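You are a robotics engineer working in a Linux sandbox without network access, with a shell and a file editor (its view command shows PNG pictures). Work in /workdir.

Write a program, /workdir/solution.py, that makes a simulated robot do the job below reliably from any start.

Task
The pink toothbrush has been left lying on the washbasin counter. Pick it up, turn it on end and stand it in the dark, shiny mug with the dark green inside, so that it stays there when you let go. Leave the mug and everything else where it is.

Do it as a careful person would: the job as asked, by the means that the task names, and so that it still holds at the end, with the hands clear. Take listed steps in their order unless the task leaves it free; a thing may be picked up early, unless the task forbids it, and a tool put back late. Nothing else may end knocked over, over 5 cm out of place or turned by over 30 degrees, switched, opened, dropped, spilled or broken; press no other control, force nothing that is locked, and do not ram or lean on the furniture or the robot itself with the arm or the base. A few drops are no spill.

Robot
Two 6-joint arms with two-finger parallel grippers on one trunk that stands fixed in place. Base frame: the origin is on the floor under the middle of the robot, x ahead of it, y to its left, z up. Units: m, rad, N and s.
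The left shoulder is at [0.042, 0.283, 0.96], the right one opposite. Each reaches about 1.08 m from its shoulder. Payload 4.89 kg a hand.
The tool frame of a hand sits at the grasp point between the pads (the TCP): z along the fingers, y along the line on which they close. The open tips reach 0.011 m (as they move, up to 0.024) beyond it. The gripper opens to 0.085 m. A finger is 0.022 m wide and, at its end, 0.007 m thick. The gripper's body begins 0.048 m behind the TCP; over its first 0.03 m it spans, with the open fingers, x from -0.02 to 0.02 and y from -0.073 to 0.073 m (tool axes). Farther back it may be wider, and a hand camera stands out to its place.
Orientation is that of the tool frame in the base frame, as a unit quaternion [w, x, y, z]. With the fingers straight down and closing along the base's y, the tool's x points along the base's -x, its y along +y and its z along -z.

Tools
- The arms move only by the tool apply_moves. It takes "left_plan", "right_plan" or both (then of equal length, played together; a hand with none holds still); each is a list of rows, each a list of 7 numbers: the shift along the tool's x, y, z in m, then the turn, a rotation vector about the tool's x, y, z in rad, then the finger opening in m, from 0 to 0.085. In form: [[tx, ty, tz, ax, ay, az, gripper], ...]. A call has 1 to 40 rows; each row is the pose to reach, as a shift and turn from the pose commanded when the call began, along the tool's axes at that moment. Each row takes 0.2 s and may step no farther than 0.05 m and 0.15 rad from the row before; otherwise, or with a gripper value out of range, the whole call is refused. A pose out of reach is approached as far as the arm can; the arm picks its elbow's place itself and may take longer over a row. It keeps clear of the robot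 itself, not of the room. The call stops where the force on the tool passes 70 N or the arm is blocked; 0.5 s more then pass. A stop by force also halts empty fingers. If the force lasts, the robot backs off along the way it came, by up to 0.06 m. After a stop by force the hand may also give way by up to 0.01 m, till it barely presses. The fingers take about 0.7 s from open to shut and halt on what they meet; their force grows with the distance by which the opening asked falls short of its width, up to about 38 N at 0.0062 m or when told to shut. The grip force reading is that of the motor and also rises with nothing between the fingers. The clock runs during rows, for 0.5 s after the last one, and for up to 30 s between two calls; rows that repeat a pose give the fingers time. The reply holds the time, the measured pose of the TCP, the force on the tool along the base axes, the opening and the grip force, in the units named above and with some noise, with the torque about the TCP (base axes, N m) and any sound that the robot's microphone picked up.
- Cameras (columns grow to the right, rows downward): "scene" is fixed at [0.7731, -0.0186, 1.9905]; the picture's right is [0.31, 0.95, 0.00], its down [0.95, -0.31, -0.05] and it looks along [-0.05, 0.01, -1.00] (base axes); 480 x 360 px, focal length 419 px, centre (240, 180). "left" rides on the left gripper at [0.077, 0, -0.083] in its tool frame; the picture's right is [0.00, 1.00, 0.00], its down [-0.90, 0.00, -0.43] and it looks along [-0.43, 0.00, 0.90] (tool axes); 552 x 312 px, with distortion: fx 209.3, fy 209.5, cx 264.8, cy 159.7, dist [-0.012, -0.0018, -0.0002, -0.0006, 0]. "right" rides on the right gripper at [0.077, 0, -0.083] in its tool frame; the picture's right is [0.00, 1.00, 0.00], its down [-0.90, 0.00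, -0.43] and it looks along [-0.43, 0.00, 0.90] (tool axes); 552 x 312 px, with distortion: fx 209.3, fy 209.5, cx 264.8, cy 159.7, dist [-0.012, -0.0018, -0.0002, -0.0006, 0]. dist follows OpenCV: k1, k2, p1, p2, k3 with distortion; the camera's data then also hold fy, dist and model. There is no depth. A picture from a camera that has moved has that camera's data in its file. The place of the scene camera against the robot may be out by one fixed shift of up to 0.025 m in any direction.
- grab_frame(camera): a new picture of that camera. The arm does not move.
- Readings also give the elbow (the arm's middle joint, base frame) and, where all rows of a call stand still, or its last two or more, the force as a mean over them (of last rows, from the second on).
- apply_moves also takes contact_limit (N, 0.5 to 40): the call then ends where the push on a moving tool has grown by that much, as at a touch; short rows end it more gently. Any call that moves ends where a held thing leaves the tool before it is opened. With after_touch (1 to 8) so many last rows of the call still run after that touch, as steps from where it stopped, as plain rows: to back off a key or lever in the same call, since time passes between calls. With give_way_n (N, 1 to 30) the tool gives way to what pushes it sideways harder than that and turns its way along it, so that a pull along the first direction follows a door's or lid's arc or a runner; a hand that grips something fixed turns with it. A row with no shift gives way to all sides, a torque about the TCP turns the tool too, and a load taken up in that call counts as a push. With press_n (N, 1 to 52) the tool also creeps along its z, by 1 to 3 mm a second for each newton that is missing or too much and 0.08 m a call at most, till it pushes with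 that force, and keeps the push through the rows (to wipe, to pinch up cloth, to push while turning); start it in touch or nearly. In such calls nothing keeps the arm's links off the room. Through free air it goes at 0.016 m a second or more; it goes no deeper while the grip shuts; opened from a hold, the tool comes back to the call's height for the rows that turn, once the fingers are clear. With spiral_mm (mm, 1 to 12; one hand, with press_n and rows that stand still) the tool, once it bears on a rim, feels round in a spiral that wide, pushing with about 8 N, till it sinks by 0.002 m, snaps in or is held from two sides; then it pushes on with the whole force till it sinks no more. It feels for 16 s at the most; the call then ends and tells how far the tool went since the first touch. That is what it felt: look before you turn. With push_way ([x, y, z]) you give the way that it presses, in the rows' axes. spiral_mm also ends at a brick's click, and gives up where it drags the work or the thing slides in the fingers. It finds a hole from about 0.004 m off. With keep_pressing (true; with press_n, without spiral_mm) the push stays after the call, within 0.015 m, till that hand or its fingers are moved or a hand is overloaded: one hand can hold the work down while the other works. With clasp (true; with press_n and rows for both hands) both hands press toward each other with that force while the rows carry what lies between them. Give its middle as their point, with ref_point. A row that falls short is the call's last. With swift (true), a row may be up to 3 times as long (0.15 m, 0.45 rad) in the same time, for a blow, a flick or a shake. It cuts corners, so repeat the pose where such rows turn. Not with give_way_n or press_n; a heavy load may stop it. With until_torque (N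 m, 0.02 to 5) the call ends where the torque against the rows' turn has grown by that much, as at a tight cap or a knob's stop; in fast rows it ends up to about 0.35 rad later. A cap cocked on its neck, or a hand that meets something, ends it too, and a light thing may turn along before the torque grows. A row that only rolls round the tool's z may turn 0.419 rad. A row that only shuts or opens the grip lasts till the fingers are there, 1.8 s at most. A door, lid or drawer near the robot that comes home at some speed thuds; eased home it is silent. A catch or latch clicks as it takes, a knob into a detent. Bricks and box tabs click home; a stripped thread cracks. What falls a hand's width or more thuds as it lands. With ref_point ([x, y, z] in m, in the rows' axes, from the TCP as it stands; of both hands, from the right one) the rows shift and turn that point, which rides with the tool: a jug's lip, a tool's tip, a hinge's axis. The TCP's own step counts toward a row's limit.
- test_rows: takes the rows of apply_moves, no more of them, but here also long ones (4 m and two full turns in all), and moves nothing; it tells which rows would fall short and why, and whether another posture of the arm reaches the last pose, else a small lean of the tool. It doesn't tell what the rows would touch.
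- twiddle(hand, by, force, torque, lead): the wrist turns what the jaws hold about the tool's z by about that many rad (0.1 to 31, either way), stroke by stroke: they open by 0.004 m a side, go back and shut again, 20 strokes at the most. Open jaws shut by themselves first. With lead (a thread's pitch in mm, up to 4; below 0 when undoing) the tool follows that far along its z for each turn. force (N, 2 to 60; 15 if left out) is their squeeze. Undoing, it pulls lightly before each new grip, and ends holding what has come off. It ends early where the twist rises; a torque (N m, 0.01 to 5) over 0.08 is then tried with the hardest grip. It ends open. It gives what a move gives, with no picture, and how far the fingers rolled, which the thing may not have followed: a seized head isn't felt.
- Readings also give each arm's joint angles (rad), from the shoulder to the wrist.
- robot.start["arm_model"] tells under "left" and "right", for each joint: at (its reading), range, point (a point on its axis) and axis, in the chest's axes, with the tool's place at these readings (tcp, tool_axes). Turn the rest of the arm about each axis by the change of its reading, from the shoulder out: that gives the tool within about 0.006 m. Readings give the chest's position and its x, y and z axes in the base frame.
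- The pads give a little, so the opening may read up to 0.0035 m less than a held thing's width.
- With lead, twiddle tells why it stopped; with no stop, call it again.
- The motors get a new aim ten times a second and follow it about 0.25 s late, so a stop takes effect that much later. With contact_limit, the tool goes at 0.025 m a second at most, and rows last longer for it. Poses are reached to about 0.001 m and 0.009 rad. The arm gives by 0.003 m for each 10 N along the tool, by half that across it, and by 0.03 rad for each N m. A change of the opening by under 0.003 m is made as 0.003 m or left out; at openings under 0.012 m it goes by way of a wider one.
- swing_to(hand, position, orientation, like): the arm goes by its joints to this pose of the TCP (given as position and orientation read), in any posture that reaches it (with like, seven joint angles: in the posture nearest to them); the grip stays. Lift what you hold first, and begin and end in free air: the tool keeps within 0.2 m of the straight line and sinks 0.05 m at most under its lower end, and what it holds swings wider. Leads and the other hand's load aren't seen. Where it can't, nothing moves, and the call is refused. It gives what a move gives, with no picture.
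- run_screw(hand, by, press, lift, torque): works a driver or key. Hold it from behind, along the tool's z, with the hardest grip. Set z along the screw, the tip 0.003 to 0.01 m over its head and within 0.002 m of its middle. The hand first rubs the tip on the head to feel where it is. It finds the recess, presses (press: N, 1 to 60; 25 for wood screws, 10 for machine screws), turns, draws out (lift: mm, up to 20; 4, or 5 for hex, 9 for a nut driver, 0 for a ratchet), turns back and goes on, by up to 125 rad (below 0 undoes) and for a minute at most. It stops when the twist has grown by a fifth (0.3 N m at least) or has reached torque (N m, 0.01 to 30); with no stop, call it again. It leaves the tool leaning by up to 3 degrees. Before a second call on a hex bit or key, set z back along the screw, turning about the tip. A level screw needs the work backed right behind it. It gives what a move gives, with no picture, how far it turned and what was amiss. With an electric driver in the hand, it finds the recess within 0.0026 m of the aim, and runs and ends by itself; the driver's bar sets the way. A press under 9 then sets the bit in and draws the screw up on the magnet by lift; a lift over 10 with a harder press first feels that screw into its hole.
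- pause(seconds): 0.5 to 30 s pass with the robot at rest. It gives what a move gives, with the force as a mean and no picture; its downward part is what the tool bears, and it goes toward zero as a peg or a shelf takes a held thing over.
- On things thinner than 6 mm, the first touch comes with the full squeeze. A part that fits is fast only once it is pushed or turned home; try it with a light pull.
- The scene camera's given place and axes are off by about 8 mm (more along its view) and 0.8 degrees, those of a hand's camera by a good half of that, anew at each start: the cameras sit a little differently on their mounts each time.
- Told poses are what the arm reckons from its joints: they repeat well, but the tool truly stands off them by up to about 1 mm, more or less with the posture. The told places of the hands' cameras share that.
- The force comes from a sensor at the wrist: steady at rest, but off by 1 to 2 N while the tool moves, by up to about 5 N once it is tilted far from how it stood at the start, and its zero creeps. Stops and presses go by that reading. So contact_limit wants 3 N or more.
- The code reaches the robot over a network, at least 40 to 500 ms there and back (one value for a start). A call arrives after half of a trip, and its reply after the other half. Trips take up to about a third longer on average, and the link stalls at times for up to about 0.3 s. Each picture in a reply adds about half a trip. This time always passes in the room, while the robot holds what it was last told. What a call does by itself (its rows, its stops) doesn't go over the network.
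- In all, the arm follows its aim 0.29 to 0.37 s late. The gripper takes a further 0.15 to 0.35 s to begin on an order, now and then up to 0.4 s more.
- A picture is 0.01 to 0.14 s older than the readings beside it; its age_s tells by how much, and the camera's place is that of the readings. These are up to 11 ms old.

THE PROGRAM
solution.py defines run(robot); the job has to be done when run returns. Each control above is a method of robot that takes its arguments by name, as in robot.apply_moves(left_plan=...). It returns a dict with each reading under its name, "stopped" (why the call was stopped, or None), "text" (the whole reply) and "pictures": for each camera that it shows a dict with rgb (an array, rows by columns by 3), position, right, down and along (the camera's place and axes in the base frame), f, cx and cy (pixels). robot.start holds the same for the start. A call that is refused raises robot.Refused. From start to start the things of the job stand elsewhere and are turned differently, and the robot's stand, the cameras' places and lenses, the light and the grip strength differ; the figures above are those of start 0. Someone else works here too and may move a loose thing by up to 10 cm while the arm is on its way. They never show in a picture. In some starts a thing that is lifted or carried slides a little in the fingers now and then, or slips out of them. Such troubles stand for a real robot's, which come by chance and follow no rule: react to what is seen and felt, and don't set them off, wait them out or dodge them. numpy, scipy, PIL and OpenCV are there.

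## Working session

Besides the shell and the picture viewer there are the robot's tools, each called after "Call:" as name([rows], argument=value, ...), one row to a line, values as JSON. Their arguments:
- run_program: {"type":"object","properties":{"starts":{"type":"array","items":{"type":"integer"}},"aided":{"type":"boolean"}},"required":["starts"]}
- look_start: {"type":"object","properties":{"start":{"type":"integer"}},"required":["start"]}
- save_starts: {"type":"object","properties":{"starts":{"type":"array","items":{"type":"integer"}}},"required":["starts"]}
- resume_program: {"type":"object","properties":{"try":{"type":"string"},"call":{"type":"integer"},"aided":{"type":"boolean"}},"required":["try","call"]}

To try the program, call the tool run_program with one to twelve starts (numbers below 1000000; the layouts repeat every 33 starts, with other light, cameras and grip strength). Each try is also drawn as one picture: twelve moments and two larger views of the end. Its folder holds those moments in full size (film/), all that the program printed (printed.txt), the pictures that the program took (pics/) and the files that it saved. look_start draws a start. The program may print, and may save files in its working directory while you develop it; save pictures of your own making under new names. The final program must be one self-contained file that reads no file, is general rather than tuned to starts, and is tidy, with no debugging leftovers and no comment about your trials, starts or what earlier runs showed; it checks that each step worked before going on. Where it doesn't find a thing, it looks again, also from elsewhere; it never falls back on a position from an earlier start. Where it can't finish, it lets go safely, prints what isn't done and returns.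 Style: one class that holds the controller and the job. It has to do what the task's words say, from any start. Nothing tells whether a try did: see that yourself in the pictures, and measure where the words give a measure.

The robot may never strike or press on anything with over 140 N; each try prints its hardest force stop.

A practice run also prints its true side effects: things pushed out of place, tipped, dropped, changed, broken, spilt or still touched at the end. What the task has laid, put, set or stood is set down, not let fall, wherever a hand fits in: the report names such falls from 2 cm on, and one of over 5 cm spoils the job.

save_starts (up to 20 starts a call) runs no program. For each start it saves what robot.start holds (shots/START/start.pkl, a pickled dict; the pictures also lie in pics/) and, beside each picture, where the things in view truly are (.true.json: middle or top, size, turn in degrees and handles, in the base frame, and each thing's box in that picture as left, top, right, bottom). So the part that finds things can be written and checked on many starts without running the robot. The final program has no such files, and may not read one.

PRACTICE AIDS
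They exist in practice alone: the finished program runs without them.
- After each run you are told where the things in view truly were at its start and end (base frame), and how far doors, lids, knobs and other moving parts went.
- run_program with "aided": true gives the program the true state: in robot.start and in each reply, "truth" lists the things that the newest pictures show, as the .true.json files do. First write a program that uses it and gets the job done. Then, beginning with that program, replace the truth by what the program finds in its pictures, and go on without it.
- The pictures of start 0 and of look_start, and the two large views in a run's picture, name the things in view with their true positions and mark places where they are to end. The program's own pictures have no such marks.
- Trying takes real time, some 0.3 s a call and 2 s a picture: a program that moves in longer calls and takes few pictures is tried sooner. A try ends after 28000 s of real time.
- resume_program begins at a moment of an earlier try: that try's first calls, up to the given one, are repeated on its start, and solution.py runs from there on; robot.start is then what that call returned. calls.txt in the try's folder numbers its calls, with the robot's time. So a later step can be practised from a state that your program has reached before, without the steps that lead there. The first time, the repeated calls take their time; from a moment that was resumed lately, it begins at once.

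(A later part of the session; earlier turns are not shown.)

```bash
cd /workdir && cat dev/job.py
```

```text
# ---------------------------------------------------------------- the job

class ToothbrushJob:
    """Looks, plans and moves until the brush is seen standing in the mug."""

    def __init__(self, robot):
        self.robot = robot
        self.reading = robot.start
        chest = make_pose(robot.start["chest position"], np.transpose(robot.start["chest axes"]))
        self.arms = {hand: read_arm(robot.start["arm_model"][hand], chest) for hand in HANDS}
        self.opening = dict.fromkeys(HANDS, WIDE)
        self.side_errors = {hand: [] for hand in HANDS}
        self.scene_correction = np.eye(4)
        self.basin = basin_surface()
        self.stand = None                    # the washstand's pose
        self.mug = None                      # the middle of its rim
        self.mug_filled = False              # whether the brush may be in it
        self.active = None                   # the hand that is not parked
        self.gripped = None                  # the brush in that hand's tool frame, as it was taken
        self.held = None                     # the same as it lies now; None with empty fingers

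    # ------------------------------------------------------------ readings

    def pose(self, hand):
        w, x, y, z = self.reading[hand + "_orientation"]
        return make_pose(self.reading[hand + "_position"], Rotation.from_quat([x, y, z, w]).as_matrix())

    def joints(self, hand):
        return np.array(self.reading[hand + "_joint angles"])[self.arms[hand].used]

    def gap(self, hand):
        return self.reading[hand + "_finger_gap"]

    def picture(self, camera):
        """A new picture, with what is known of its camera's error taken out."""
        pic = self.robot.grab_frame(camera=camera)["pictures"][camera]
        if camera not in HANDS:
            return remounted(pic, self.scene_correction)
        self.side_errors[camera].append(side_error(pic))
        return remounted(pic, shifted(np.eye(4), -np.median(self.side_errors[camera]) * tool_of(pic)[:3, 1]))

    def local(self, points):
        return apply(np.linalg.inv(self.stand), points)

    # ------------------------------------------------------------ keeping clear

    def clearance(self, hand, joints, opening=None, held=None, touching=False):
        """Least distance from the arm to anything; with touching, the pads may meet what is below.

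        An arm that is still at work doesn't count for the other one, as it will be parked first.
        """
        arm = self.arms[hand]
        riders = hand_spheres(self.opening[hand] if opening is None else opening)
        if held is not None:
            riders = np.vstack([riders, np.pad(brush_point(held, np.linspace(0.004, BRUSH_LENGTH - 0.004, 12)),
                                               ((0, 0), (0, 1)), constant_values=0.006)])
        spheres = arm_spheres(arm, joints, riders)
        centres, radii = spheres[:, :3], spheres[:, 3]
        local = self.local(centres)
        cabinet = np.array([[[COUNTER_X[0], COUNTER_Y[0], 0], [0.3, 0.5, COUNTER_TOP]]])
        below = np.where((bowl_radius(local) < 1) & (local[:, 2] > support_height(local)),
                         np.inf, box_distance(cabinet, local))
        below = np.minimum(below, self.basin.query(local, distance_upper_bound=0.15)[0])
        mug = np.full(len(centres), np.inf)
        if self.mug is not None:
            radius, height = FILLED_MUG if self.mug_filled else (MUG_RADIUS, MUG_HEIGHT)
            mug = np.hypot(np.maximum(np.linalg.norm(centres[:, :2] - self.mug[:2], axis=1) - radius, 0),
                           np.maximum(centres[:, 2] - COUNTER_TOP - height, 0))
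        if touching:
            below[:8] = np.inf
        room = np.minimum.reduce([below, mug, box_distance(KEEP_OUT, local)]) - radii
        other = other_hand(hand)
        other_arm = arm_spheres(self.arms[other], self.joints(other), hand_spheres(self.opening[other]))
        reaching = spheres[:len(riders)][riders[:, 2] > -0.13]
        own_links = spheres[len(riders):-3]
        between_arms = np.inf if other == self.active else sphere_gap(spheres, other_arm) - 0.02
        return min(room.min(), between_arms, sphere_gap(reaching, own_links),
                   (box_distance(TRUNK, reaching[:, :3]) - reaching[:, 3]).min())

    def room_at(self, hand, poses, **state):
        """The least clearance at these tool poses, lessened near a joint's end; -1 if one is out of reach."""
        least = ENOUGH_ROOM
        for pose in poses:
            joints = inverse(self.arms[hand], pose)
            if joints is None:
                return -1.0
            least = min(least, 0.1 * joint_slack(self.arms[hand], joints), self.clearance(hand, joints, **state))
        return least

    def leg(self, hand, start, goal, straight):
        """Joint angles from start to goal, the TCP on a straight line if asked; None if that can't be."""
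        arm = self.arms[hand]
        ends = [forward(arm, joints)[0][:3, 3] for joints in (start, goal)]
        count = 2 + int(max(np.abs(goal - start).max() / 0.08, np.linalg.norm(ends[1] - ends[0]) / 0.02))
        path = np.linspace(start, goal, count)
        if straight:
            for i, position in list(enumerate(np.linspace(*ends, count)))[1:-1]:
                joints = inverse(arm, make_pose(position, forward(arm, path[i])[0][:3, :3]))
                if joints is None or np.abs(joints - path[i - 1]).max() > 0.3:
                    return None
                path[i] = joints
        return path

    def route(self, hand, goal):
        """Tool poses on a clear way to the goal: direct if possible, else by the shortest detour."""
        arm, here, held = self.arms[hand], self.pose(hand), self.held
        start, end = self.joints(hand), inverse(arm, goal)
        if end is None:
            raise Setback(f"the {hand} hand can't reach its goal")
        tight_ends = [(pose[:3, 3], self.clearance(hand, joints, held=held))
                      for pose, joints in ((here, start), (goal, end))]

        def clear_leg(a, b):
            for straight in (True, False):
                path = self.leg(hand, a, b, straight)
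                if path is None:
                    continue
                poses = [forward(arm, joints)[0] for joints in path]
                if all(self.clearance(hand, joints, held=held) > min(PATH_MARGIN, *(
                        room - 0.003 + 0.1 * np.linalg.norm(pose[:3, 3] - place) for place, room in tight_ends))
                       for joints, pose in zip(path, poses)):
                    return poses[1:]
            return None

        for stops in itertools.chain([[]], detours(arm, start, end)):
            if any(self.clearance(hand, stop, held=held) < PATH_MARGIN for stop in stops):
                continue
            poses = []
            for a, b in zip([start] + stops, stops + [end]):
                part = clear_leg(a, b)
                if part is None:
                    break
                poses += part
            else:
                return poses[:-1] + [goal]
        raise Setback(f"no clear way for the {hand} hand")

    # ------------------------------------------------------------ moving

    def send(self, hand, poses, **options):
        """One call of apply_moves through these poses; returns why it stopped, if it did."""
        here = self.pose(hand)
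        rows = [[*apply(np.linalg.inv(here), pose[:3, 3]), *turn_between(here, pose), self.opening[hand]]
                for pose in poses]
        self.reading = self.robot.apply_moves(**{hand + "_plan": np.array(rows).tolist()}, **options)
        dbg('send', hand, len(rows), options, self.reading["stopped"], self.pose(hand)[:3, 3], 'err', self.pose(hand)[:3, 3] - poses[-1][:3, 3], 'gap', self.gap(hand), 'F', self.reading[hand + '_force'], self.reading['time_s'])
        if self.held is not None and self.gap(hand) < EMPTY_GAP:
            self.note_empty_fingers()
            raise Setback("the brush has slipped out of the fingers")
        return self.reading["stopped"]

    def note_empty_fingers(self):
        self.held = None
        self.mug_filled = np.linalg.norm(self.pose(self.active)[:2, 3] - self.mug[:2]) < 0.18

    def move(self, hand, poses, step=0.035, touch=None):
        """Moves through the poses; with touch (N), ends at a contact and tells whether there was one."""
        rows = spaced([self.pose(hand), *poses], step, 0.11)
        rows.append(rows[-1])
        options = {"contact_limit": touch} if touch else {}
        for part in np.array_split(rows, -(-len(rows) // 22)):
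            stopped = self.send(hand, part, **options)
            if stopped and touch and "force" in stopped:
                return True
            here = self.pose(hand)
            if (stopped or np.linalg.norm(here[:3, 3] - part[-1][:3, 3]) > 0.012
                    or np.linalg.norm(turn_between(here, part[-1])) > 0.08):
                raise Setback(f"the {hand} hand did not arrive ({stopped or 'out of reach'})")
        return False

    def set_fingers(self, hand, opening):
        self.opening[hand] = opening
        self.send(hand, [self.pose(hand)] * 3)

    def travel(self, hand, goal):
        """Takes a hand to the goal on a clear way, the other one being parked first."""
        if self.active != hand:
            self.park(other_hand(hand))
            self.active = hand
        self.move(hand, self.route(hand, goal))

    def park(self, hand):
        """Folds an arm up over its base, away from the counter."""
        base = self.arms[hand].points[0]
        outward = np.sign(base[1])
        places = [make_pose(base * [1, 1, 0] + 0.3 * heading(yaw) + 1.28 * UP, axes_from(-UP, -heading(yaw)))
                  for yaw in outward * np.radians([0, 35, -35])]
        places = [place for place in places if self.room_at(hand, [place]) >= ENOUGH_ROOM]
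        if not places:
            raise Setback(f"no place to park the {hand} hand")
        goal = max(places, key=lambda place: min(np.linalg.norm(self.local(place[:3, 3])[:2]), 0.9))
        if np.linalg.norm(goal[:3, 3] - self.pose(hand)[:3, 3]) > 0.02:
            self.move(hand, self.route(hand, goal))

    # ------------------------------------------------------------ looking

    def nearer_hand(self, point):
        return min(HANDS, key=lambda hand: np.linalg.norm(point - self.arms[hand].points[1]))

    def viewpoint(self, hand, target, distance, bearing, least_slant):
        """The steepest free pose from which the hand's camera has the target above the fingers."""
        way = turn(bearing * UP) @ unit(reject(target - self.arms[hand].points[0], UP))
        for slant, farther in itertools.product(np.radians(range(least_slant, 66, 5)), (1, 1.2)):
            sight = np.sin(slant) * way - np.cos(slant) * UP
            tilt = slant + np.radians(8) - CAMERA_PITCH
            rotation = axes_from(np.sin(tilt) * way - np.cos(tilt) * UP, -way)
            pose = make_pose(target - farther * distance * sight - rotation @ CAMERA_IN_TOOL, rotation)
            if self.room_at(hand, [pose]) > PATH_MARGIN:
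                return pose
        return None

    def views(self, hand, target, distance, bearings, least_slant=10):
        """Pictures of a target by a hand's camera, from those of the bearings that it can reach."""
        for bearing in bearings:
            pose = self.viewpoint(hand, target, distance, bearing, least_slant)
            if pose is not None:
                self.travel(hand, pose)
                yield self.picture(hand)

    def overviews(self, spots):
        """Pictures of the counter: first as the arms stand, then from over these spots along it."""
        if self.active:
            yield self.picture(self.active)
        yield self.picture("scene")
        for y in spots:
            target = apply(self.stand, [-0.05, y, COUNTER_TOP])
            for pic in self.views(self.nearer_hand(target), target, 0.36, (0.0, 0.5)):
                yield pic
                yield self.picture("scene")

    def find_washstand(self):
        for camera in ("scene", *HANDS):
            pic = self.picture(camera)
            score, stand = fit_washstand(pic, spot_washstand(pic))
            dbg('rough stand', camera, score, stand[:2, 3])
            if score > WASHSTAND_SEEN:
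                self.stand = stand
                return
        raise Setback("the washstand is not to be seen")

    def find_mug(self):
        for pic in self.overviews((0.28, 0, -0.3)):
            score, rim = spot_mug(pic, self.stand)
            dbg('mug', score, rim)
            if score > MUG_SEEN:
                self.mug = rim
                return
        raise Setback("the mug is not to be seen")

    def survey(self):
        """Finds washstand and mug roughly, then measures both with the camera of the hand nearer the mug."""
        if self.stand is None:
            self.find_washstand()
        self.find_mug()
        hand, middle = self.nearer_hand(self.mug), apply(self.stand, [-0.07, 0, COUNTER_TOP])
        square = angle_about(UP, middle - self.arms[hand].points[0], self.stand[:3, 0])
        for pic in self.views(hand, middle, 0.45, (square, 0.0, 0.4, -0.4)):
            score, stand = fit_washstand(pic, self.stand)
            dbg('hand stand', score, stand[:2, 3], self.side_errors)
            if score > WASHSTAND_SEEN:
                self.scene_correction = stand @ np.linalg.inv(self.stand) @ self.scene_correction
                self.stand = stand
                self.find_mug()
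                return
        raise Setback("the washstand is not to be seen from the hand")

    def confirm_mug(self, camera):
        """Whether this camera sees the mug; it is a setback if it sees it in another place."""
        score, rim = spot_mug(self.picture(camera), self.stand)
        dbg('confirm mug', camera, score, rim, rim - self.mug)
        if score > MUG_SEEN and np.linalg.norm(rim - self.mug) > (0.02 if camera in HANDS else 0.035):
            self.mug = rim
            raise Setback("the mug is not where it was seen")
        return score > MUG_SEEN

    def lies_flat(self, brush):
        return basin_radius(self.local(brush_point(brush, np.linspace(0.02, PINK_LENGTH, 8)))).min() > 1

    def find_brush(self):
        for pic in self.overviews((-0.3, 0, 0.28)):
            score, lead, brush = spot_brush(pic, self.stand)
            dbg('brush', score, lead, brush)
            if score > BRUSH_SEEN:
                flat = at_heights(pic, brush, COUNTER_TOP + BRUSH_AXIS_HEIGHT)
                return flat if self.lies_flat(flat) else self.measure_brush(brush_point(brush, BRUSH_BALANCE))
        self.mug_filled = True
        raise Setback("the brush is not to be seen")

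    def measure_brush(self, middle):
        """Triangulates a brush that lies in the bowl or across its lip."""
        sightings = []
        for pic in self.views(self.nearer_hand(middle), middle, 0.25, (0.7, -0.7, 0.0, 1.3, -1.3), least_slant=25):
            score, lead, brush = spot_brush(pic, self.stand)
            dbg('sighting', score, lead, brush, pic["position"])
            if score > BRUSH_SEEN:
                sightings.append((lead, pic["position"], brush))
                for earlier in sightings[:-1]:
                    brush = cross_sightings([earlier, sightings[-1]])
                    dbg('crossed', brush)
                    if brush is not None:
                        return brush
        raise Setback("the brush in the basin can't be made out")

    def follow_grip(self, hand):
        """Notes how the brush has slid or pivoted in the fingers; False if it doesn't show between them."""
        pic = self.picture(hand)
        rows, expected = pink_rows(pic, self.stand), end_rows(pic, *self.gripped)
        dbg('rows', rows, expected)
        if rows[1] - rows[0] < 30:
            return False
        clearer_end = 0 if max(rows[0], expected[0]) > 14 else 1
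        moved = abs(rows - expected)[clearer_end] > 14
        self.held = refit_held(pic, self.gripped, rows) if moved else self.gripped
        if moved: dbg('REFIT', self.gripped, self.held)
        return True

    def stands_in_mug(self):
        """Looks from one side after another until a picture shows the brush leaning out of the mug."""
        pictures = self.views(self.nearer_hand(self.mug), self.mug, 0.27, (0.6, -0.5, 0.0), least_slant=35)
        for pic in itertools.chain(pictures, map(self.picture, ["scene"])):
            score, rim = spot_mug(pic, self.stand)
            dbg('standing', score, rim - self.mug, standing_match(pic, self.stand, rim))
            if score > MUG_SEEN and standing_match(pic, self.stand, rim) > STANDING_SEEN:
                return True
        return False

    # ------------------------------------------------------------ planning

    def grasp_room(self, hand, pose):
        poses = [pose, backed_off(pose, STAND_OFF / 2), backed_off(pose, STAND_OFF), shifted(pose, LIFT * UP)]
        return self.room_at(hand, poses, opening=AJAR, touching=True)

    def mug_pose(self, held, way, height):
        """Tool pose with the leaning brush's end just past the mug's middle, at a height over the counter."""
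        foot = self.mug + 0.006 * way + (height - MUG_HEIGHT) * UP
        return holding_pose(held, Brush(foot, np.cos(LEAN) * UP - np.sin(LEAN) * way), way)

    def way_to_mug(self, hand, held):
        """The level direction of the roomiest approach to the mug; None if the brush can't go in, held so."""
        ahead = unit(reject(self.mug - self.arms[hand].points[1], UP))
        options = []
        for bearing in np.radians(range(-60, 61, 10)):
            way = turn(bearing * UP) @ ahead
            down = self.mug_pose(held, way, MUG_FLOOR + 0.006)
            rooms = [self.room_at(hand, [pose], opening=AJAR)
                     for pose in (down, backed_off(down, STAND_OFF), self.mug_pose(held, way, HOVER))]
            if min(rooms) > 0.002:
                options.append((sum(rooms) - 0.005 * abs(bearing), way))
        return max(options, key=lambda option: option[0])[1] if options else None

    def neck_grips(self, hand, brush):
        """Grips with which this hand can go on to stand the brush in the mug, the best first."""
        options = []
        for pitch, skew in itertools.product((35, 40, 30), (0, 6, -6)):
            grip = Grip(NECK_GRIP, np.radians(pitch), 0.0, np.radians(skew), 1)
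            room = self.grasp_room(hand, grasp_pose(brush, grip))
            if room > SNUG:
                options.append((room - 2e-4 * abs(pitch - 36) - 1e-3 * abs(skew), grip))
        for _, grip in sorted(options, key=lambda option: -option[0]):
            if self.way_to_mug(hand, as_held(grasp_pose(brush, grip), brush)) is not None:
                yield grip

    def good_places(self):
        """Places on the bare counter where the brush is easy to take by the neck, the handiest first."""
        placer, grip = self.nearer_hand(self.mug), Grip(NECK_GRIP, np.radians(36), 0.0, 0.0, 1)
        ahead = unit(reject(self.mug - self.arms[placer].points[1], UP))
        places = []
        for x, y, yaw in itertools.product((-0.12, -0.08, -0.03), (-0.33, -0.3, -0.27), np.radians(range(0, 360, 20))):
            middle = np.array([x, y, COUNTER_TOP + BRUSH_AXIS_HEIGHT])
            place = Brush(middle - heading(yaw) * BRUSH_LENGTH / 2, heading(yaw))
            body = brush_point(place, np.linspace(0, BRUSH_LENGTH, 7))
            if (basin_radius(body).min() > 1.1 and box_distance(KEEP_OUT, body).min() > 0.025
                    and (body[:, :2] > [COUNTER_X[0] + 0.015, COUNTER_Y[0] + 0.015]).all()):
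                place = carried(self.stand, place)
                places.append((self.grasp_room(placer, grasp_pose(place, grip)), place))
        least = max(room for room, _ in places) - 0.005
        return sorted((place for room, place in places if room > least), key=lambda place: ahead @ place.axis)

    def laying_pose(self, hand, held, places):
        """The tool pose that lays the held brush at the first place within the hand's reach, or None."""
        poses = (holding_pose(held, place, -UP) for place in places)
        return next((pose for pose in poses
                     if self.grasp_room(hand, shifted(pose, 0.004 * UP)) > SNUG), None)

    def choose_grip(self, brush):
        """(hand, grip): by the neck with the hand nearer the mug, else any way to lay the brush better."""
        placer = self.nearer_hand(self.mug)
        for grip in self.neck_grips(placer, brush) if self.lies_flat(brush) else ():
            return placer, grip
        options = []
        for hand, station, pitch, roll, side in itertools.product(
                HANDS, (0.05, 0.08, 0.11), (0, 15, -15, 30, -30), (0, 10, -10, 20, -20), (1, -1)):
            grip = Grip(station, np.radians(pitch), np.radians(roll), 0.0, side)
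            room = self.grasp_room(hand, grasp_pose(brush, grip))
            awkward = 0.1 * abs(station - BRUSH_BALANCE) + 1e-4 * abs(pitch) + 5e-4 * abs(roll) - 0.002 * side
            if room > -0.003:
                options.append((min(room, 0.018) - awkward, hand, grip))
        places = self.good_places()
        for _, hand, grip in sorted(options, key=lambda option: -option[0]):
            if self.laying_pose(hand, as_held(grasp_pose(brush, grip), brush), places) is not None:
                return hand, grip
        raise Setback("there is no room to take hold of the brush")

    # ------------------------------------------------------------ steps

    def aim(self, guess):
        """(hand, grasp, brush), once a hand stands over the brush and sees it where it was expected."""
        for _ in range(4):
            hand, grip = self.choose_grip(guess)
            dbg('grip', hand, grip)
            self.opening[hand] = AJAR
            self.travel(hand, backed_off(grasp_pose(guess, grip), STAND_OFF))
            pic = self.picture(hand)
            score, lead, brush = spot_brush(pic, self.stand)
            brush = at_heights(pic, brush, pink_ends(guess)[:, 2])
            miss = np.linalg.norm(pink_ends(brush) - pink_ends(guess), axis=1).max()
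            dbg('close', score, lead, miss, brush)
            if score < BRUSH_SEEN or (miss > 0.04 and not (self.lies_flat(guess) and self.lies_flat(brush))):
                break
            if miss < 0.014 and self.grasp_room(hand, grasp_pose(brush, grip)) > -0.005:
                return hand, grasp_pose(brush, grip), brush
            guess = brush
        raise Setback("the brush is not where it was seen")

    def pick_up(self, guess):
        hand, grasp, brush = self.aim(guess)
        down, doubt = unit(reject(grasp[:3, 2], brush.axis)), 0.005 if self.lies_flat(brush) else 0.012
        self.move(hand, [backed_off(grasp, STAND_OFF / 2), backed_off(grasp, doubt + 0.017)], step=0.02)
        if self.move(hand, [shifted(grasp, -doubt * down)], step=0.005, touch=4):
            raise Setback("something is in the fingers' way")
        if self.move(hand, [shifted(grasp, 0.008 * down)], step=0.002, touch=4):
            dbg('touch at', (self.pose(hand)[:3, 3] - grasp[:3, 3]) @ down)
            self.move(hand, [shifted(self.pose(hand), -0.001 * down)])
        self.set_fingers(hand, SHUT)
        self.gripped = as_held(grasp, brush)
        if not (EMPTY_GAP < self.gap(hand) < 0.019 and self.follow_grip(hand)):
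            raise Setback("the fingers did not close on the brush")
        self.move(hand, [shifted(self.pose(hand), LIFT * UP)], step=0.015)
        self.follow_grip(hand)

    def let_go(self, hand):
        self.note_empty_fingers()
        self.set_fingers(hand, AJAR)
        self.move(hand, [backed_off(self.pose(hand), STAND_OFF)], step=0.02)

    def set_down(self, hand, depth=0.3):
        """Lowers the brush until it touches, and lets go."""
        if not self.move(hand, [shifted(self.pose(hand), -depth * UP)], step=0.002, touch=4):
            raise Setback("the brush did not meet the counter")
        self.let_go(hand)

    def lay_aside(self, hand):
        """Lays the brush where it can be taken by the neck."""
        places = self.good_places()
        for height in (LIFT, 0.015):
            down = self.laying_pose(hand, self.held, places)
            if down is None:
                raise Setback("there is no place to lay the brush")
            self.travel(hand, shifted(down, height * UP))
            self.follow_grip(hand)
        self.set_down(hand, 0.04)

    def put_in_mug(self, hand, way):
        """Turns the brush on end over the basin, then lowers it into the mug and lets go."""
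        hover = self.mug_pose(self.held, way, HOVER)
        over_basin = apply(self.stand, [-0.04, -0.06, COUNTER_TOP + 0.045])
        self.travel(hand, shifted(hover, over_basin - apply(hover, self.held.foot)))
        self.follow_grip(hand)
        self.confirm_mug("scene")
        self.travel(hand, self.mug_pose(self.held, way, HOVER))
        self.follow_grip(hand)

        def lower_to(height, step):
            return self.move(hand, [self.mug_pose(self.held, way, height)], step=step, touch=4)

        blocked = lower_to(MUG_HEIGHT - 0.03, 0.005)
        if not (self.confirm_mug(hand) or self.confirm_mug("scene")):
            raise Setback("the mug is not to be seen under the brush")
        if not (blocked or lower_to(MUG_FLOOR + 0.012, 0.005)):
            lower_to(MUG_FLOOR - 0.006, 0.0015)
        dbg('foot at', apply(self.pose(hand), self.held.foot) - COUNTER_TOP * UP)
        if apply(self.pose(hand), self.held.foot)[2] > COUNTER_TOP + MUG_FLOOR + 0.018:
            raise Setback("the brush has met something above the mug's floor")
        self.let_go(hand)

    def advance(self):
        """Takes the job a stage further; True when the brush is seen standing in the mug."""
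        if self.mug_filled:
            self.mug_filled = self.stands_in_mug()
            return self.mug_filled
        if self.held is not None:
            self.lay_aside(self.active)
        self.survey()
        self.pick_up(self.find_brush())
        way = self.way_to_mug(self.active, self.held)
        if way is not None:
            self.put_in_mug(self.active, way)
        return False

    def withdraw(self, hand):
        """Opens empty fingers and takes the hand out of any tight spot."""
        self.reading = self.robot.pause(seconds=0.5)
        if self.held is not None and self.gap(hand) < EMPTY_GAP:
            self.note_empty_fingers()
        if self.held is None:
            self.set_fingers(hand, AJAR)
        here = self.pose(hand)
        for distance in np.arange(0, 0.17, 0.02):
            free = backed_off(here, distance) if self.held is None else shifted(here, distance * UP)
            if self.room_at(hand, [free], held=self.held) > 0.02:
                self.move(hand, [free], step=0.02)
                return

    def tried(self, step, *arguments):
        """What a step returns; after a setback None, with the hand withdrawn."""
        try:
            return step(*arguments)
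        except (Setback, self.robot.Refused) as setback:
            print(f"Setback: {setback}.")
            dbg('SETBACK', setback)
        if self.active:
            with contextlib.suppress(Setback, self.robot.Refused):
                self.withdraw(self.active)
        return None

    def run(self):
        done = any(self.tried(self.advance) for _ in range(ROUNDS))
        for step in (self.lay_aside, self.set_down):
            if self.held is not None:
                self.tried(step, self.active)
        if self.active:
            self.tried(self.park, self.active)
        print("The toothbrush stands in the mug." if done else "Not done: the toothbrush isn't seen standing in the mug.")


def run(robot):
    ToothbrushJob(robot).run()
```

```bash
cd /workdir && sed -n 358,378p dev/top.py; ls runs/010_start23 runs/010_start23/pics; cut -c1-210 runs/010_start23/log.txt | sed 's/array//g'
```

```text
def sample(pic, image, points):
    """Values of an image at base-frame points, NaN outside the picture."""
    pixels = np.clip(project(pic, points), -1e4, 1e4).astype(np.float32)
    values = cv2.remap(np.asarray(image, np.float32), pixels.reshape(-1, pixels.shape[-2], 2), None,
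                       cv2.INTER_LINEAR, borderMode=cv2.BORDER_CONSTANT, borderValue=(np.nan,) * 4)
    return values.reshape(pixels.shape[:-1] + image.shape[2:])


def tool_of(pic):
    """The pose of the tool that carries this hand camera."""
    rotation = camera_axes(pic).T @ CAMERA_AXES
    return make_pose(pic["position"] - rotation @ CAMERA_IN_TOOL, rotation)


def side_error(pic):
    """How far along the tool's y a hand camera seems to see the line about which its fingers are symmetric."""
    step, reach, most = 0.0005, 140, 56
    ys, zs = np.meshgrid(np.arange(-reach, reach + 1) * step, np.arange(-0.03, 0.018, 0.001))
    spots = apply(tool_of(pic), np.stack([np.full_like(ys, FINGER_HALF_WIDTH), ys, zs], -1))
    shade = np.log(cv2.GaussianBlur(pic["rgb"].mean(2), (0, 0), 1) + 10)
runs/010_start23:
calls.txt
film
film.png
log.txt
pics
printed.txt
solution.py

runs/010_start23/pics:
000_left.json
000_left.png
000_right.json
000_right.png
000_scene.json
000_scene.png
001_scene.json
001_scene.png
002_scene.json
002_scene.png
006_left.json
006_left.png
007_left.json
007_left.png
008_left.json
008_left.png
012_left.json
012_left.png
024_left.json
024_left.png
025_scene.json
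025_scene.png
029_left.json
029_left.png
030_left.json
030_left.png
031_left.json
031_left.png
034_left.json
034_left.png
042_left.json
042_left.png
044_left.json
044_left.png
050_left.json
050_left.png
052_scene.json
052_scene.png
054_left.json
054_left.png
055_left.json
055_left.png
057_left.json
057_left.png
061_right.json
061_right.png
064_right.json
064_right.png
071_left.json
071_left.png
078_left.json
078_left.png
080_left.json
080_left.png
085_left.json
085_left.png
087_left.json
087_left.png
092_left.json
092_left.png
093_scene.json
093_scene.png
096_left.json
096_left.png
097_left.json
097_left.png
099_left.json
099_left.png
103_left.json
103_left.png
105_left.json
105_left.png
112_left.json
112_left.png
118_left.json
118_left.png
119_scene.json
119_scene.png
122_left.json
122_left.png
123_left.json
123_left.png
124_left.json
124_left.png
128_left.json
128_left.png
130_left.json
130_left.png
137_left.json
137_left.png
139_left.json
139_left.png
145_left.json
145_left.png
146_scene.json
146_scene.png
148_left.json
148_left.png
149_left.json
149_left.png
150_left.json
150_left.png
154_left.json
154_left.png
160_left.json
160_left.png
163_left.json
163_left.png
166_left.json
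166_left.png
167_scene.json
167_scene.png
169_left.json
169_left.png
171_left.json
171_left.png
178_left.json
178_left.png
rough stand scene 1.0062 [ 0.8785 -0.0714]
mug 0.8446 [1.0675 0.2317 0.937 ]
send right 14 {} None [ 0.3056 -0.5918  1.2803] err [-0.0003  0.0002  0.0003] gap 0.0851 F [0.9, 0.2, 0.3] 5.3
send left 11 {} None [0.7558 0.0517 1.1719] err [-0.0008  0.0003 -0.0008] gap 0.0851 F [-0.5, 0.6, 0.1] 8.5
hand stand 0.911 [ 0.8956 -0.0577] {'left': [np.float64(0.003)], 'right': []}
mug 0.8284 [1.0799 0.2405 0.937 ]
brush 0.9628 0.6185 Brush(foot=([ 0.6384, -0.3814,  0.8475]), axis=([0.1064, 0.9943, 0.    ]))
grip left Grip(station=0.128, pitch=np.float64(0.6108652381980153), roll=0.0, skew=np.float64(0.0), camera_side=1)
send left 12 {} None [ 0.7023 -0.094   1.0366] err [ 0.0005 -0.0004  0.0007] gap 0.0337 F [0.2, 0.9, -0.3] 14.7
send left 11 {} None [ 0.6572 -0.2159  0.9215] err [ 0.001  -0.0007  0.0002] gap 0.0337 F [0.2, 1.4, -0.2] 17.9
close 0.9769 0.4222 0.0068 Brush(foot=([ 0.6412, -0.3915,  0.842 ]), axis=([0.1177, 0.9931, 0.    ]))
send left 4 {} None [ 0.6583 -0.2467  0.8823] err [0.     0.0004 0.0003] gap 0.0337 F [-0.7, 1.4, 0.1] 21.4
send left 5 {'contact_limit': 4} None [ 0.657  -0.26    0.8692] err [ 0.0002 -0.0003  0.0002] gap 0.0337 F [-0.5, 2.1, -0.9] 23.4
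send left 8 {'contact_limit': 4} stopped in row 7 (left hand): the force on the tool changed by as much as was asked; the commanded pose now lies on the row's line, as far along as the tool got [ 0.6567 -0.26  
touch at 0.0017
send left 2 {} None [ 0.6567 -0.2599  0.8635] err [0.     0.0001 0.0002] gap 0.0337 F [0.0, 1.7, -0.4] 26.9
send left 3 {} None [ 0.6567 -0.2599  0.8636] err [0.     0.     0.0001] gap 0.0 F [-0.2, 1.7, -0.8] 29.1
SETBACK the fingers did not close on the brush
send left 3 {} None [ 0.6567 -0.2599  0.8636] err [0. 0. 0.] gap 0.034 F [-0.1, 1.5, -1.2] 32.5
send left 4 {} None [ 0.6585 -0.237   0.8963] err [-0.0008  0.0002 -0.0002] gap 0.034 F [-0.2, 1.3, -1.0] 34.3
mug 0.0092 [ 0.6116 -0.3103  0.937 ]
mug 0.844 [1.0856 0.2447 0.937 ]
send left 12 {} None [ 0.722  -0.071   1.0467] err [ 0.0003  0.001  -0.0009] gap 0.034 F [0.3, 0.4, -0.5] 38.9
send left 11 {} None [0.7739 0.065  1.173 ] err [-0.0004 -0.0006  0.0003] gap 0.034 F [0.0, 0.1, -0.1] 42.1
hand stand 0.9443 [ 0.8948 -0.0576] {'left': [np.float64(0.003), np.float64(0.003), np.float64(0.003), np.float64(0.0035), np.float64(0.0035), np.float64(0.0035)], 'right': []}
mug 0.85 [1.0787 0.2402 0.937 ]
brush 0.9763 0.5251 Brush(foot=([ 0.5715, -0.3067,  0.8546]), axis=([0.2061, 0.9785, 0.    ]))
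grip left Grip(station=0.128, pitch=np.float64(0.6108652381980153), roll=0.0, skew=np.float64(0.0), camera_side=1)
send left 22 {} None [ 0.6035 -0.1487  0.9201] err [ 0.0003  0.0003 -0.0012] gap 0.034 F [-0.5, 1.5, -0.3] 50.3
close 0.9809 0.8386 0.0072 Brush(foot=([ 0.5715, -0.3231,  0.842 ]), axis=([0.2129, 0.9771, 0.    ]))
send left 4 {} None [ 0.6024 -0.18    0.8825] err [-0.      0.001   0.0005] gap 0.034 F [-0.4, 1.6, -0.4] 53.6
send left 5 {'contact_limit': 4} None [ 0.5996 -0.1943  0.8686] err [-0.0001 -0.0009 -0.0004] gap 0.034 F [-0.1, 2.2, -0.5] 55.6
send left 8 {'contact_limit': 4} stopped in row 7 (left hand): the force on the tool changed by as much as was asked; the commanded pose now lies on the row's line, as far along as the tool got [ 0.5995 -0.1931
touch at 0.0015
send left 2 {} None [ 0.5992 -0.1934  0.8635] err [-0.0003 -0.0003  0.    ] gap 0.034 F [0.0, 0.8, -0.3] 59.3
send left 3 {} None [ 0.5992 -0.1934  0.8636] err [0.     0.     0.0001] gap 0.0119 F [-0.1, 1.0, 0.0] 61.3
rows [ 28 269] [ 31.2348 256.4055]
send left 4 {} None [ 0.5996 -0.1932  0.8936] err [ 0.0004  0.0002 -0.    ] gap 0.0119 F [-0.1, 1.3, -0.8] 63.7
rows [ 28 270] [ 31.2514 256.4087]
MODE mug_scene
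send left 12 {} stopped in row 11 (left hand): the held thing left the tool; the commanded pose is now the measured one [ 0.6955 -0.1624  0.9686] err [-0.0147 -0.0044 -0.011 ] gap 0.0 F [-0.7, 0.9, -1.2] 67.6
SETBACK the brush has slipped out of the fingers
send left 3 {} None [ 0.6955 -0.1623  0.9686] err [0. 0. 0.] gap 0.034 F [-0.3, 1.1, -1.0] 71.2
send left 2 {} None [ 0.6955 -0.1623  0.9686] err [0. 0. 0.] gap 0.034 F [-0.5, 1.2, -1.4] 72.6
mug 0.0128 [ 1.1119 -0.1987  0.937 ]
mug 0.8428 [1.0846 0.2448 0.937 ]
send left 16 {} None [0.7728 0.0646 1.1739] err [-0.0006 -0.0009  0.0012] gap 0.034 F [-0.4, 1.2, -0.2] 77.9
hand stand 0.9387 [ 0.8951 -0.0578] {'left': [np.float64(0.003), np.float64(0.003), np.float64(0.003), np.float64(0.0035), np.float64(0.0035), np.float64(0.0035), np.float64(0.0035), np.float64(0.0035), np.floa
mug 0.8338 [1.079 0.24  0.937]
brush 0.9809 0.8676 Brush(foot=([ 0.6011, -0.1001,  0.8622]), axis=([ 0.8721, -0.4893,  0.    ]))
send left 22 {} None [0.3057 0.592  1.2794] err [-0.0002 -0.0002 -0.0006] gap 0.034 F [0.3, 0.6, 0.8] 85.9
send right 19 {} None [ 0.6631 -0.1555  1.0167] err [0.0001 0.0005 0.0001] gap 0.0851 F [0.2, -0.7, -0.2] 90.7
sighting 0.9822 0.9165 Brush(foot=([ 0.6002, -0.12  ,  0.8482]), axis=([ 0.9365, -0.3507,  0.    ])) [ 0.6205 -0.2314  1.0899]
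send right 14 {} None [ 0.6533 -0.1344  1.0173] err [ 0.0002 -0.      0.0007] gap 0.0851 F [-0.1, -0.1, 0.0] 96.0
sighting 0.9927 0.879 Brush(foot=([ 0.599 , -0.1154,  0.8615]), axis=([ 0.9158, -0.4017,  0.    ])) [ 0.5711 -0.1056  1.0905]
crossed Brush(foot=([ 0.5994, -0.1161,  0.8415]), axis=([ 0.9065, -0.3986,  0.1391]))
grip left Grip(station=0.08, pitch=np.float64(0.0), roll=np.float64(0.0), skew=0.0, camera_side=1)
send right 20 {} None [ 0.3054 -0.5923  1.2782] err [-0.0005 -0.0003 -0.0018] gap 0.0851 F [0.0, -0.2, -0.5] 103.3
send left 14 {} None [0.4966 0.196  1.0993] err [-0.0002 -0.0001  0.0014] gap 0.034 F [-0.3, 0.8, 1.2] 107.3
send left 13 {} None [ 0.6597 -0.1437  0.942 ] err [-0.0008 -0.0007  0.0002] gap 0.034 F [0.2, 0.6, 0.2] 110.9
close 0.9345 0.6428 0.0062 Brush(foot=([ 0.6053, -0.1182,  0.8412]), axis=([ 0.9025, -0.4061,  0.1433]))
send left 4 {} None [ 0.6716 -0.1475  0.9013] err [0.0005 0.0003 0.0002] gap 0.034 F [0.5, 0.3, 0.9] 114.3
send left 5 {'contact_limit': 4} None [ 0.6737 -0.1486  0.8845] err [0.0004 0.0002 0.0002] gap 0.034 F [-0.2, 1.0, 0.0] 116.3
send left 12 {'contact_limit': 4} stopped in row 8 (left hand): the force on the tool changed by as much as was asked; the commanded pose now lies on the row's line, as far along as the tool got [ 0.6744 -0.149
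touch at -0.0017
send left 2 {} None [ 0.6745 -0.1494  0.875 ] err [ 0.0002 -0.0002 -0.0001] gap 0.034 F [0.1, 0.1, 0.8] 120.2
send left 3 {} None [ 0.6745 -0.1493  0.8749] err [ 0.      0.0001 -0.0001] gap 0.0132 F [0.3, 0.4, 0.8] 122.5
rows [ 32 283] [ 52.6568 281.2443]
REFIT Brush(foot=([0.08, 0.  , 0.02]), axis=([-1.,  0.,  0.])) Brush(foot=([0.0885, 0.    , 0.0257]), axis=([-0.998,  0.   , -0.064]))
send left 4 {} None [ 0.6743 -0.1494  0.9048] err [-0.0002 -0.0001 -0.0001] gap 0.0132 F [0.3, 0.6, -0.2] 124.8
rows [ 32 282] [ 52.6617 281.2624]
REFIT Brush(foot=([0.08, 0.  , 0.02]), axis=([-1.,  0.,  0.])) Brush(foot=([0.0883, 0.    , 0.0247]), axis=([-0.9986,  0.    , -0.053 ]))
send left 14 {} None [ 0.6232 -0.1795  0.8976] err [ 0.0002 -0.0003 -0.0001] gap 0.0132 F [0.3, 1.2, 0.9] 129.4
send left 13 {} None [ 0.5784 -0.2048  0.8923] err [-0.0002 -0.0002  0.0003] gap 0.0132 F [0.7, 0.0, 0.1] 133.0
rows [ 32 284] [ 52.6718 281.2264]
REFIT Brush(foot=([0.08, 0.  , 0.02]), axis=([-1.,  0.,  0.])) Brush(foot=([0.0885, 0.    , 0.0257]), axis=([-0.998,  0.   , -0.064]))
send left 2 {} None [ 0.5779 -0.2039  0.8768] err [-0.0002  0.0007 -0.0002] gap 0.0132 F [0.3, 0.1, 0.7] 134.9
rows [ 32 283] [ 52.6846 281.2388]
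REFIT Brush(foot=([0.08, 0.  , 0.02]), axis=([-1.,  0.,  0.])) Brush(foot=([0.0885, 0.    , 0.0257]), axis=([-0.998,  0.   , -0.064]))
send left 22 {'contact_limit': 4} stopped in row 10 (left hand): the force on the tool changed by as much as was asked; the commanded pose now lies on the row's line, as far along as the tool got [ 0.5784 -0.20
send left 3 {} None [ 0.5784 -0.2038  0.8646] err [0. 0. 0.] gap 0.034 F [-0.1, 0.1, 0.3] 140.3
send left 5 {} None [ 0.5732 -0.2041  0.9345] err [-0.0005 -0.0007  0.0001] gap 0.034 F [0.0, 0.0, 0.1] 142.4
mug 0.0142 [ 0.5289 -0.3031  0.937 ]
mug 0.8426 [1.0848 0.2448 0.937 ]
send left 12 {} None [ 0.6786 -0.0632  1.058 ] err [ 0.0007  0.0004 -0.0009] gap 0.034 F [0.5, 0.4, 0.1] 146.9
send left 12 {} None [0.7735 0.0658 1.1734] err [-0.0001  0.0006  0.0007] gap 0.034 F [0.3, 0.1, 0.2] 150.3
hand stand 0.9403 [ 0.8947 -0.0581] {'left': [np.float64(0.003), np.float64(0.003), np.float64(0.003), np.float64(0.0035), np.float64(0.0035), np.float64(0.0035), np.float64(0.0035), np.float64(0.0035), np.floa
mug 0.846 [1.0792 0.2401 0.937 ]
brush 0.9759 0.6864 Brush(foot=([ 0.6609, -0.2015,  0.8496]), axis=([-0.9969,  0.0781,  0.    ]))
grip left Grip(station=0.128, pitch=np.float64(0.6108652381980153), roll=0.0, skew=np.float64(0.0), camera_side=1)
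send left 12 {} None [ 0.6278 -0.0667  1.0434] err [ 0.0006  0.     -0.0012] gap 0.034 F [-0.3, 0.2, 0.7] 156.5
send left 12 {} None [ 0.4857 -0.1946  0.9223] err [-0.0004 -0.0004  0.001 ] gap 0.034 F [1.0, 0.1, 0.9] 159.9
close 0.9691 0.4689 0.0142 Brush(foot=([ 0.6711, -0.214 ,  0.842 ]), axis=([-0.9951,  0.0986,  0.    ]))
grip left Grip(station=0.128, pitch=np.float64(0.6108652381980153), roll=0.0, skew=np.float64(0.0), camera_side=1)
send left 2 {} None [ 0.4999 -0.1968  0.9207] err [ 0.0008  0.0002 -0.0006] gap 0.034 F [-0.4, 0.7, 0.6] 162.9
close 0.959 0.6954 0.001 Brush(foot=([ 0.6702, -0.2139,  0.842 ]), axis=([-0.9952,  0.0983,  0.    ]))
send left 4 {} None [ 0.5251 -0.1998  0.8819] err [-0.0004 -0.0002 -0.0001] gap 0.034 F [0.1, 0.6, 0.5] 166.3
send left 5 {'contact_limit': 4} None [ 0.5373 -0.2007  0.8689] err [-0.0007  0.0002 -0.0001] gap 0.034 F [-0.5, -0.1, 0.3] 168.3
send left 8 {'contact_limit': 4} stopped in row 6 (left hand): the force on the tool changed by as much as was asked; the commanded pose now lies on the row's line, as far along as the tool got [ 0.538  -0.201 
touch at 0.0017
send left 2 {} None [ 0.5379 -0.201   0.8634] err [-0.0001  0.      0.0001] gap 0.034 F [0.2, 0.3, 0.0] 171.8
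send left 3 {} None [ 0.5379 -0.201   0.8634] err [0. 0. 0.] gap 0.0119 F [-0.2, -0.1, 0.3] 173.8
rows [ 28 273] [ 31.2381 256.4435]
send left 4 {} stopped in row 4 (left hand): the held thing left the tool; the commanded pose is now the measured one [ 0.5382 -0.2012  0.8938] err [ 0.0003 -0.0002  0.0004] gap 0.0 F [0.4, 0.1, -0.2] 176.2
SETBACK the brush has slipped out of the fingers
send left 3 {} None [ 0.5382 -0.2012  0.8936] err [0. 0. 0.] gap 0.034 F [0.6, 0.1, -0.3] 179.8
send left 2 {} None [ 0.5382 -0.2012  0.8936] err [0. 0. 0.] gap 0.034 F [0.2, 0.0, -0.2] 181.3
mug 0.0033 [ 0.5347 -0.2583  0.937 ]
mug 0.8349 [1.0845 0.2439 0.937 ]
send left 12 {} None [ 0.664  -0.0585  1.0432] err [-0.      0.0004  0.0006] gap 0.034 F [-0.2, -0.1, 0.3] 186.0
send left 12 {} None [0.7726 0.0644 1.172 ] err [-0.0007 -0.0007 -0.0007] gap 0.034 F [-0.1, 0.4, -0.5] 189.4
hand stand 0.9399 [ 0.895  -0.0579] {'left': [np.float64(0.003), np.float64(0.003), np.float64(0.003), np.float64(0.0035), np.float64(0.0035), np.float64(0.0035), np.float64(0.0035), np.float64(0.0035), np.floa
mug 0.8438 [1.0794 0.2403 0.937 ]
brush 0.9702 0.61 Brush(foot=([ 0.6548, -0.1995,  0.848 ]), axis=([-0.9982,  0.0598,  0.    ]))
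grip left Grip(station=0.128, pitch=np.float64(0.6108652381980153), roll=0.0, skew=np.float64(0.0), camera_side=1)
send left 12 {} None [ 0.6236 -0.0661  1.0461] err [-0.0003  0.001   0.0017] gap 0.034 F [0.0, 0.6, 0.8] 195.4
send left 12 {} None [ 0.4795 -0.1942  0.9219] err [-0.0007 -0.0002  0.0006] gap 0.034 F [0.4, 0.0, 0.7] 198.8
close 0.972 0.4843 0.0162 Brush(foot=([ 0.6656, -0.2143,  0.842 ]), axis=([-0.9944,  0.1054,  0.    ]))
grip left Grip(station=0.128, pitch=np.float64(0.6108652381980153), roll=0.0, skew=np.float64(0.0), camera_side=1)
send left 2 {} None [ 0.4935 -0.1964  0.9208] err [-0.0002 -0.0004 -0.0005] gap 0.034 F [0.0, 0.1, 0.3] 201.9
close 0.9571 0.6255 0.0014 Brush(foot=([ 0.6644, -0.2137,  0.842 ]), axis=([-0.9945,  0.105 ,  0.    ]))
send left 4 {} None [ 0.521  -0.1985  0.8824] err [ 0.0012 -0.0001  0.0004] gap 0.034 F [0.0, 0.5, 0.4] 205.2
send left 5 {'contact_limit': 4} None [ 0.5318 -0.2     0.8688] err [-0.0006 -0.0003 -0.0002] gap 0.034 F [0.1, 0.2, 0.8] 207.2
send left 8 {'contact_limit': 4} stopped in row 6 (left hand): the force on the tool changed by as much as was asked; the commanded pose now lies on the row's line, as far along as the tool got [ 0.5318 -0.2001
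touch at 0.0015
send left 2 {} None [ 0.5317 -0.2     0.8634] err [-0.0001  0.0001 -0.0001] gap 0.034 F [-0.2, 0.4, 0.5] 210.6
send left 3 {} None [ 0.5317 -0.2001  0.8636] err [ 0.     -0.0001  0.0002] gap 0.0119 F [0.2, 0.1, 0.6] 212.9
rows [ 27 271] [ 31.2264 256.4314]
send left 4 {} None [ 0.5316 -0.1998  0.8929] err [-0.0001  0.0003 -0.0007] gap 0.0119 F [0.9, 0.3, 0.1] 215.2
rows [ 26 270] [ 31.235  256.3986]
send left 16 {} stopped in row 6 (left hand): the held thing left the tool; the commanded pose is now the measured one [ 0.5749 -0.1752  0.9131] err [-0.0805 -0.045  -0.038 ] gap 0.0 F [-0.4, 0.1, -0.1] 217.9
SETBACK the brush has slipped out of the fingers
send left 3 {} None [ 0.5749 -0.1752  0.913 ] err [ 0.      0.     -0.0001] gap 0.034 F [-0.6, 0.2, -0.3] 221.5
send left 2 {} None [ 0.5749 -0.1752  0.913 ] err [0. 0. 0.] gap 0.034 F [-0.5, 0.1, -0.3] 223.0
mug 0.0046 [ 0.5625 -0.3928  0.937 ]
mug 0.8394 [1.0844 0.2447 0.937 ]
send left 20 {} None [0.7723 0.0663 1.1731] err [-0.0012  0.0012  0.0004] gap 0.034 F [-0.1, 0.8, 0.2] 229.1
hand stand 0.9426 [ 0.895  -0.0572] {'left': [np.float64(0.003), np.float64(0.003), np.float64(0.003), np.float64(0.0035), np.float64(0.0035), np.float64(0.0035), np.float64(0.0035), np.float64(0.0035), np.floa
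mug 0.8596 [1.0794 0.2403 0.937 ]
brush 0.9696 1.0772 Brush(foot=([ 0.6729, -0.1446,  0.8459]), axis=([-0.9943, -0.107 ,  0.    ]))
grip left Grip(station=0.128, pitch=np.float64(0.6108652381980153), roll=0.0, skew=np.float64(0.0), camera_side=1)
send left 12 {} None [ 0.6264 -0.0579  1.0384] err [-0.0005 -0.0001  0.    ] gap 0.034 F [0.9, 0.3, 0.9] 235.4
send left 11 {} None [ 0.4994 -0.1663  0.9219] err [-0.0005 -0.0005  0.0006] gap 0.034 F [-0.2, 0.7, 0.8] 238.6
close 0.9658 1.0852 0.0129 Brush(foot=([ 0.683 , -0.1539,  0.842 ]), axis=([-0.9948, -0.1015,  0.    ]))
send left 4 {} None [ 0.5384 -0.1686  0.8823] err [0.0001 0.     0.0003] gap 0.034 F [-0.4, 0.0, 1.0] 241.9
send left 5 {'contact_limit': 4} None [ 0.5512 -0.1671  0.8687] err [ 0.0003  0.0002 -0.0003] gap 0.034 F [-0.2, 0.3, 0.3] 243.9
send left 8 {'contact_limit': 4} stopped in row 7 (left hand): the force on the tool changed by as much as was asked; the commanded pose now lies on the row's line, as far along as the tool got [ 0.5514 -0.1671
touch at 0.0018
send left 2 {} None [ 0.5513 -0.1673  0.8636] err [-0.0001 -0.0002  0.0004] gap 0.034 F [0.2, 0.1, 0.6] 247.5
send left 3 {} None [ 0.5513 -0.1673  0.8636] err [0. 0. 0.] gap 0.0119 F [0.2, 0.3, 0.6] 249.5
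rows [ 28 272] [ 31.2222 256.4258]
send left 4 {} None [ 0.5509 -0.1672  0.8932] err [-0.0004  0.0001 -0.0004] gap 0.0119 F [0.6, -0.4, -0.3] 251.8
rows [ 30 271] [ 31.225  256.4313]
send left 15 {} None [ 0.6897 -0.1282  0.9864] err [-0.     -0.0004  0.0002] gap 0.0119 F [-0.4, 0.2, -0.3] 256.6
send left 15 {} None [ 0.7642 -0.0672  1.0026] err [-0.0002  0.0009  0.0001] gap 0.0119 F [-1.1, 0.8, 0.1] 260.6
rows [ 30 270] [ 31.2399 256.4255]
confirm mug scene 0.8406 [1.0851 0.245  0.937 ] [0.0057 0.0047 0.    ]
send left 13 {} None [1.0251 0.2432 1.0857] err [-0.0005  0.0005 -0.0018] gap 0.0116 F [-1.0, 0.4, 0.5] 265.5
rows [ 25 264] [ 31.2408 256.4268]
send left 13 {'contact_limit': 4} None [1.0259 0.2426 1.0277] err [ 0.0003 -0.0001  0.0002] gap 0.0116 F [-0.6, 0.0, 0.7] 269.6
confirm mug left 0.8421 [1.0746 0.2389 0.937 ] [-0.0048 -0.0013  0.    ]
send left 12 {'contact_limit': 4} None [1.0255 0.2425 0.9779] err [-0.0001 -0.0002  0.0004] gap 0.0116 F [-0.7, 0.9, 0.7] 273.6
send left 14 {'contact_limit': 4} stopped in row 14 (left hand): the force on the tool changed by as much as was asked; the commanded pose now lies on the row's line, as far along as the tool got [1.0257 0.2426
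foot at [1.0862 0.2398 0.004 ]
send left 3 {} None [1.0268 0.2432 0.9604] err [ 0.0011  0.0006 -0.0008] gap 0.034 F [-0.9, 0.9, 0.3] 279.8
send left 5 {} None [0.9598 0.2458 0.9821] err [-0.0005 -0.0008 -0.    ] gap 0.034 F [-0.3, 0.3, 0.4] 281.8
send left 12 {} None [0.9906 0.2    1.0814] err [-0.0002 -0.0001 -0.0006] gap 0.034 F [-0.1, -0.1, 1.0] 285.9
standing 0.5404 [-0.0063 -0.0058  0.    ] 0.9802
send left 13 {} None [0.6198 0.413  1.1903] err [-0.0001  0.0004  0.001 ] gap 0.034 F [0.7, 0.1, 0.5] 290.2
send left 12 {} None [0.3066 0.592  1.2809] err [ 0.0007 -0.0002  0.0009] gap 0.034 F [0.6, 0.0, 0.8] 293.6
```

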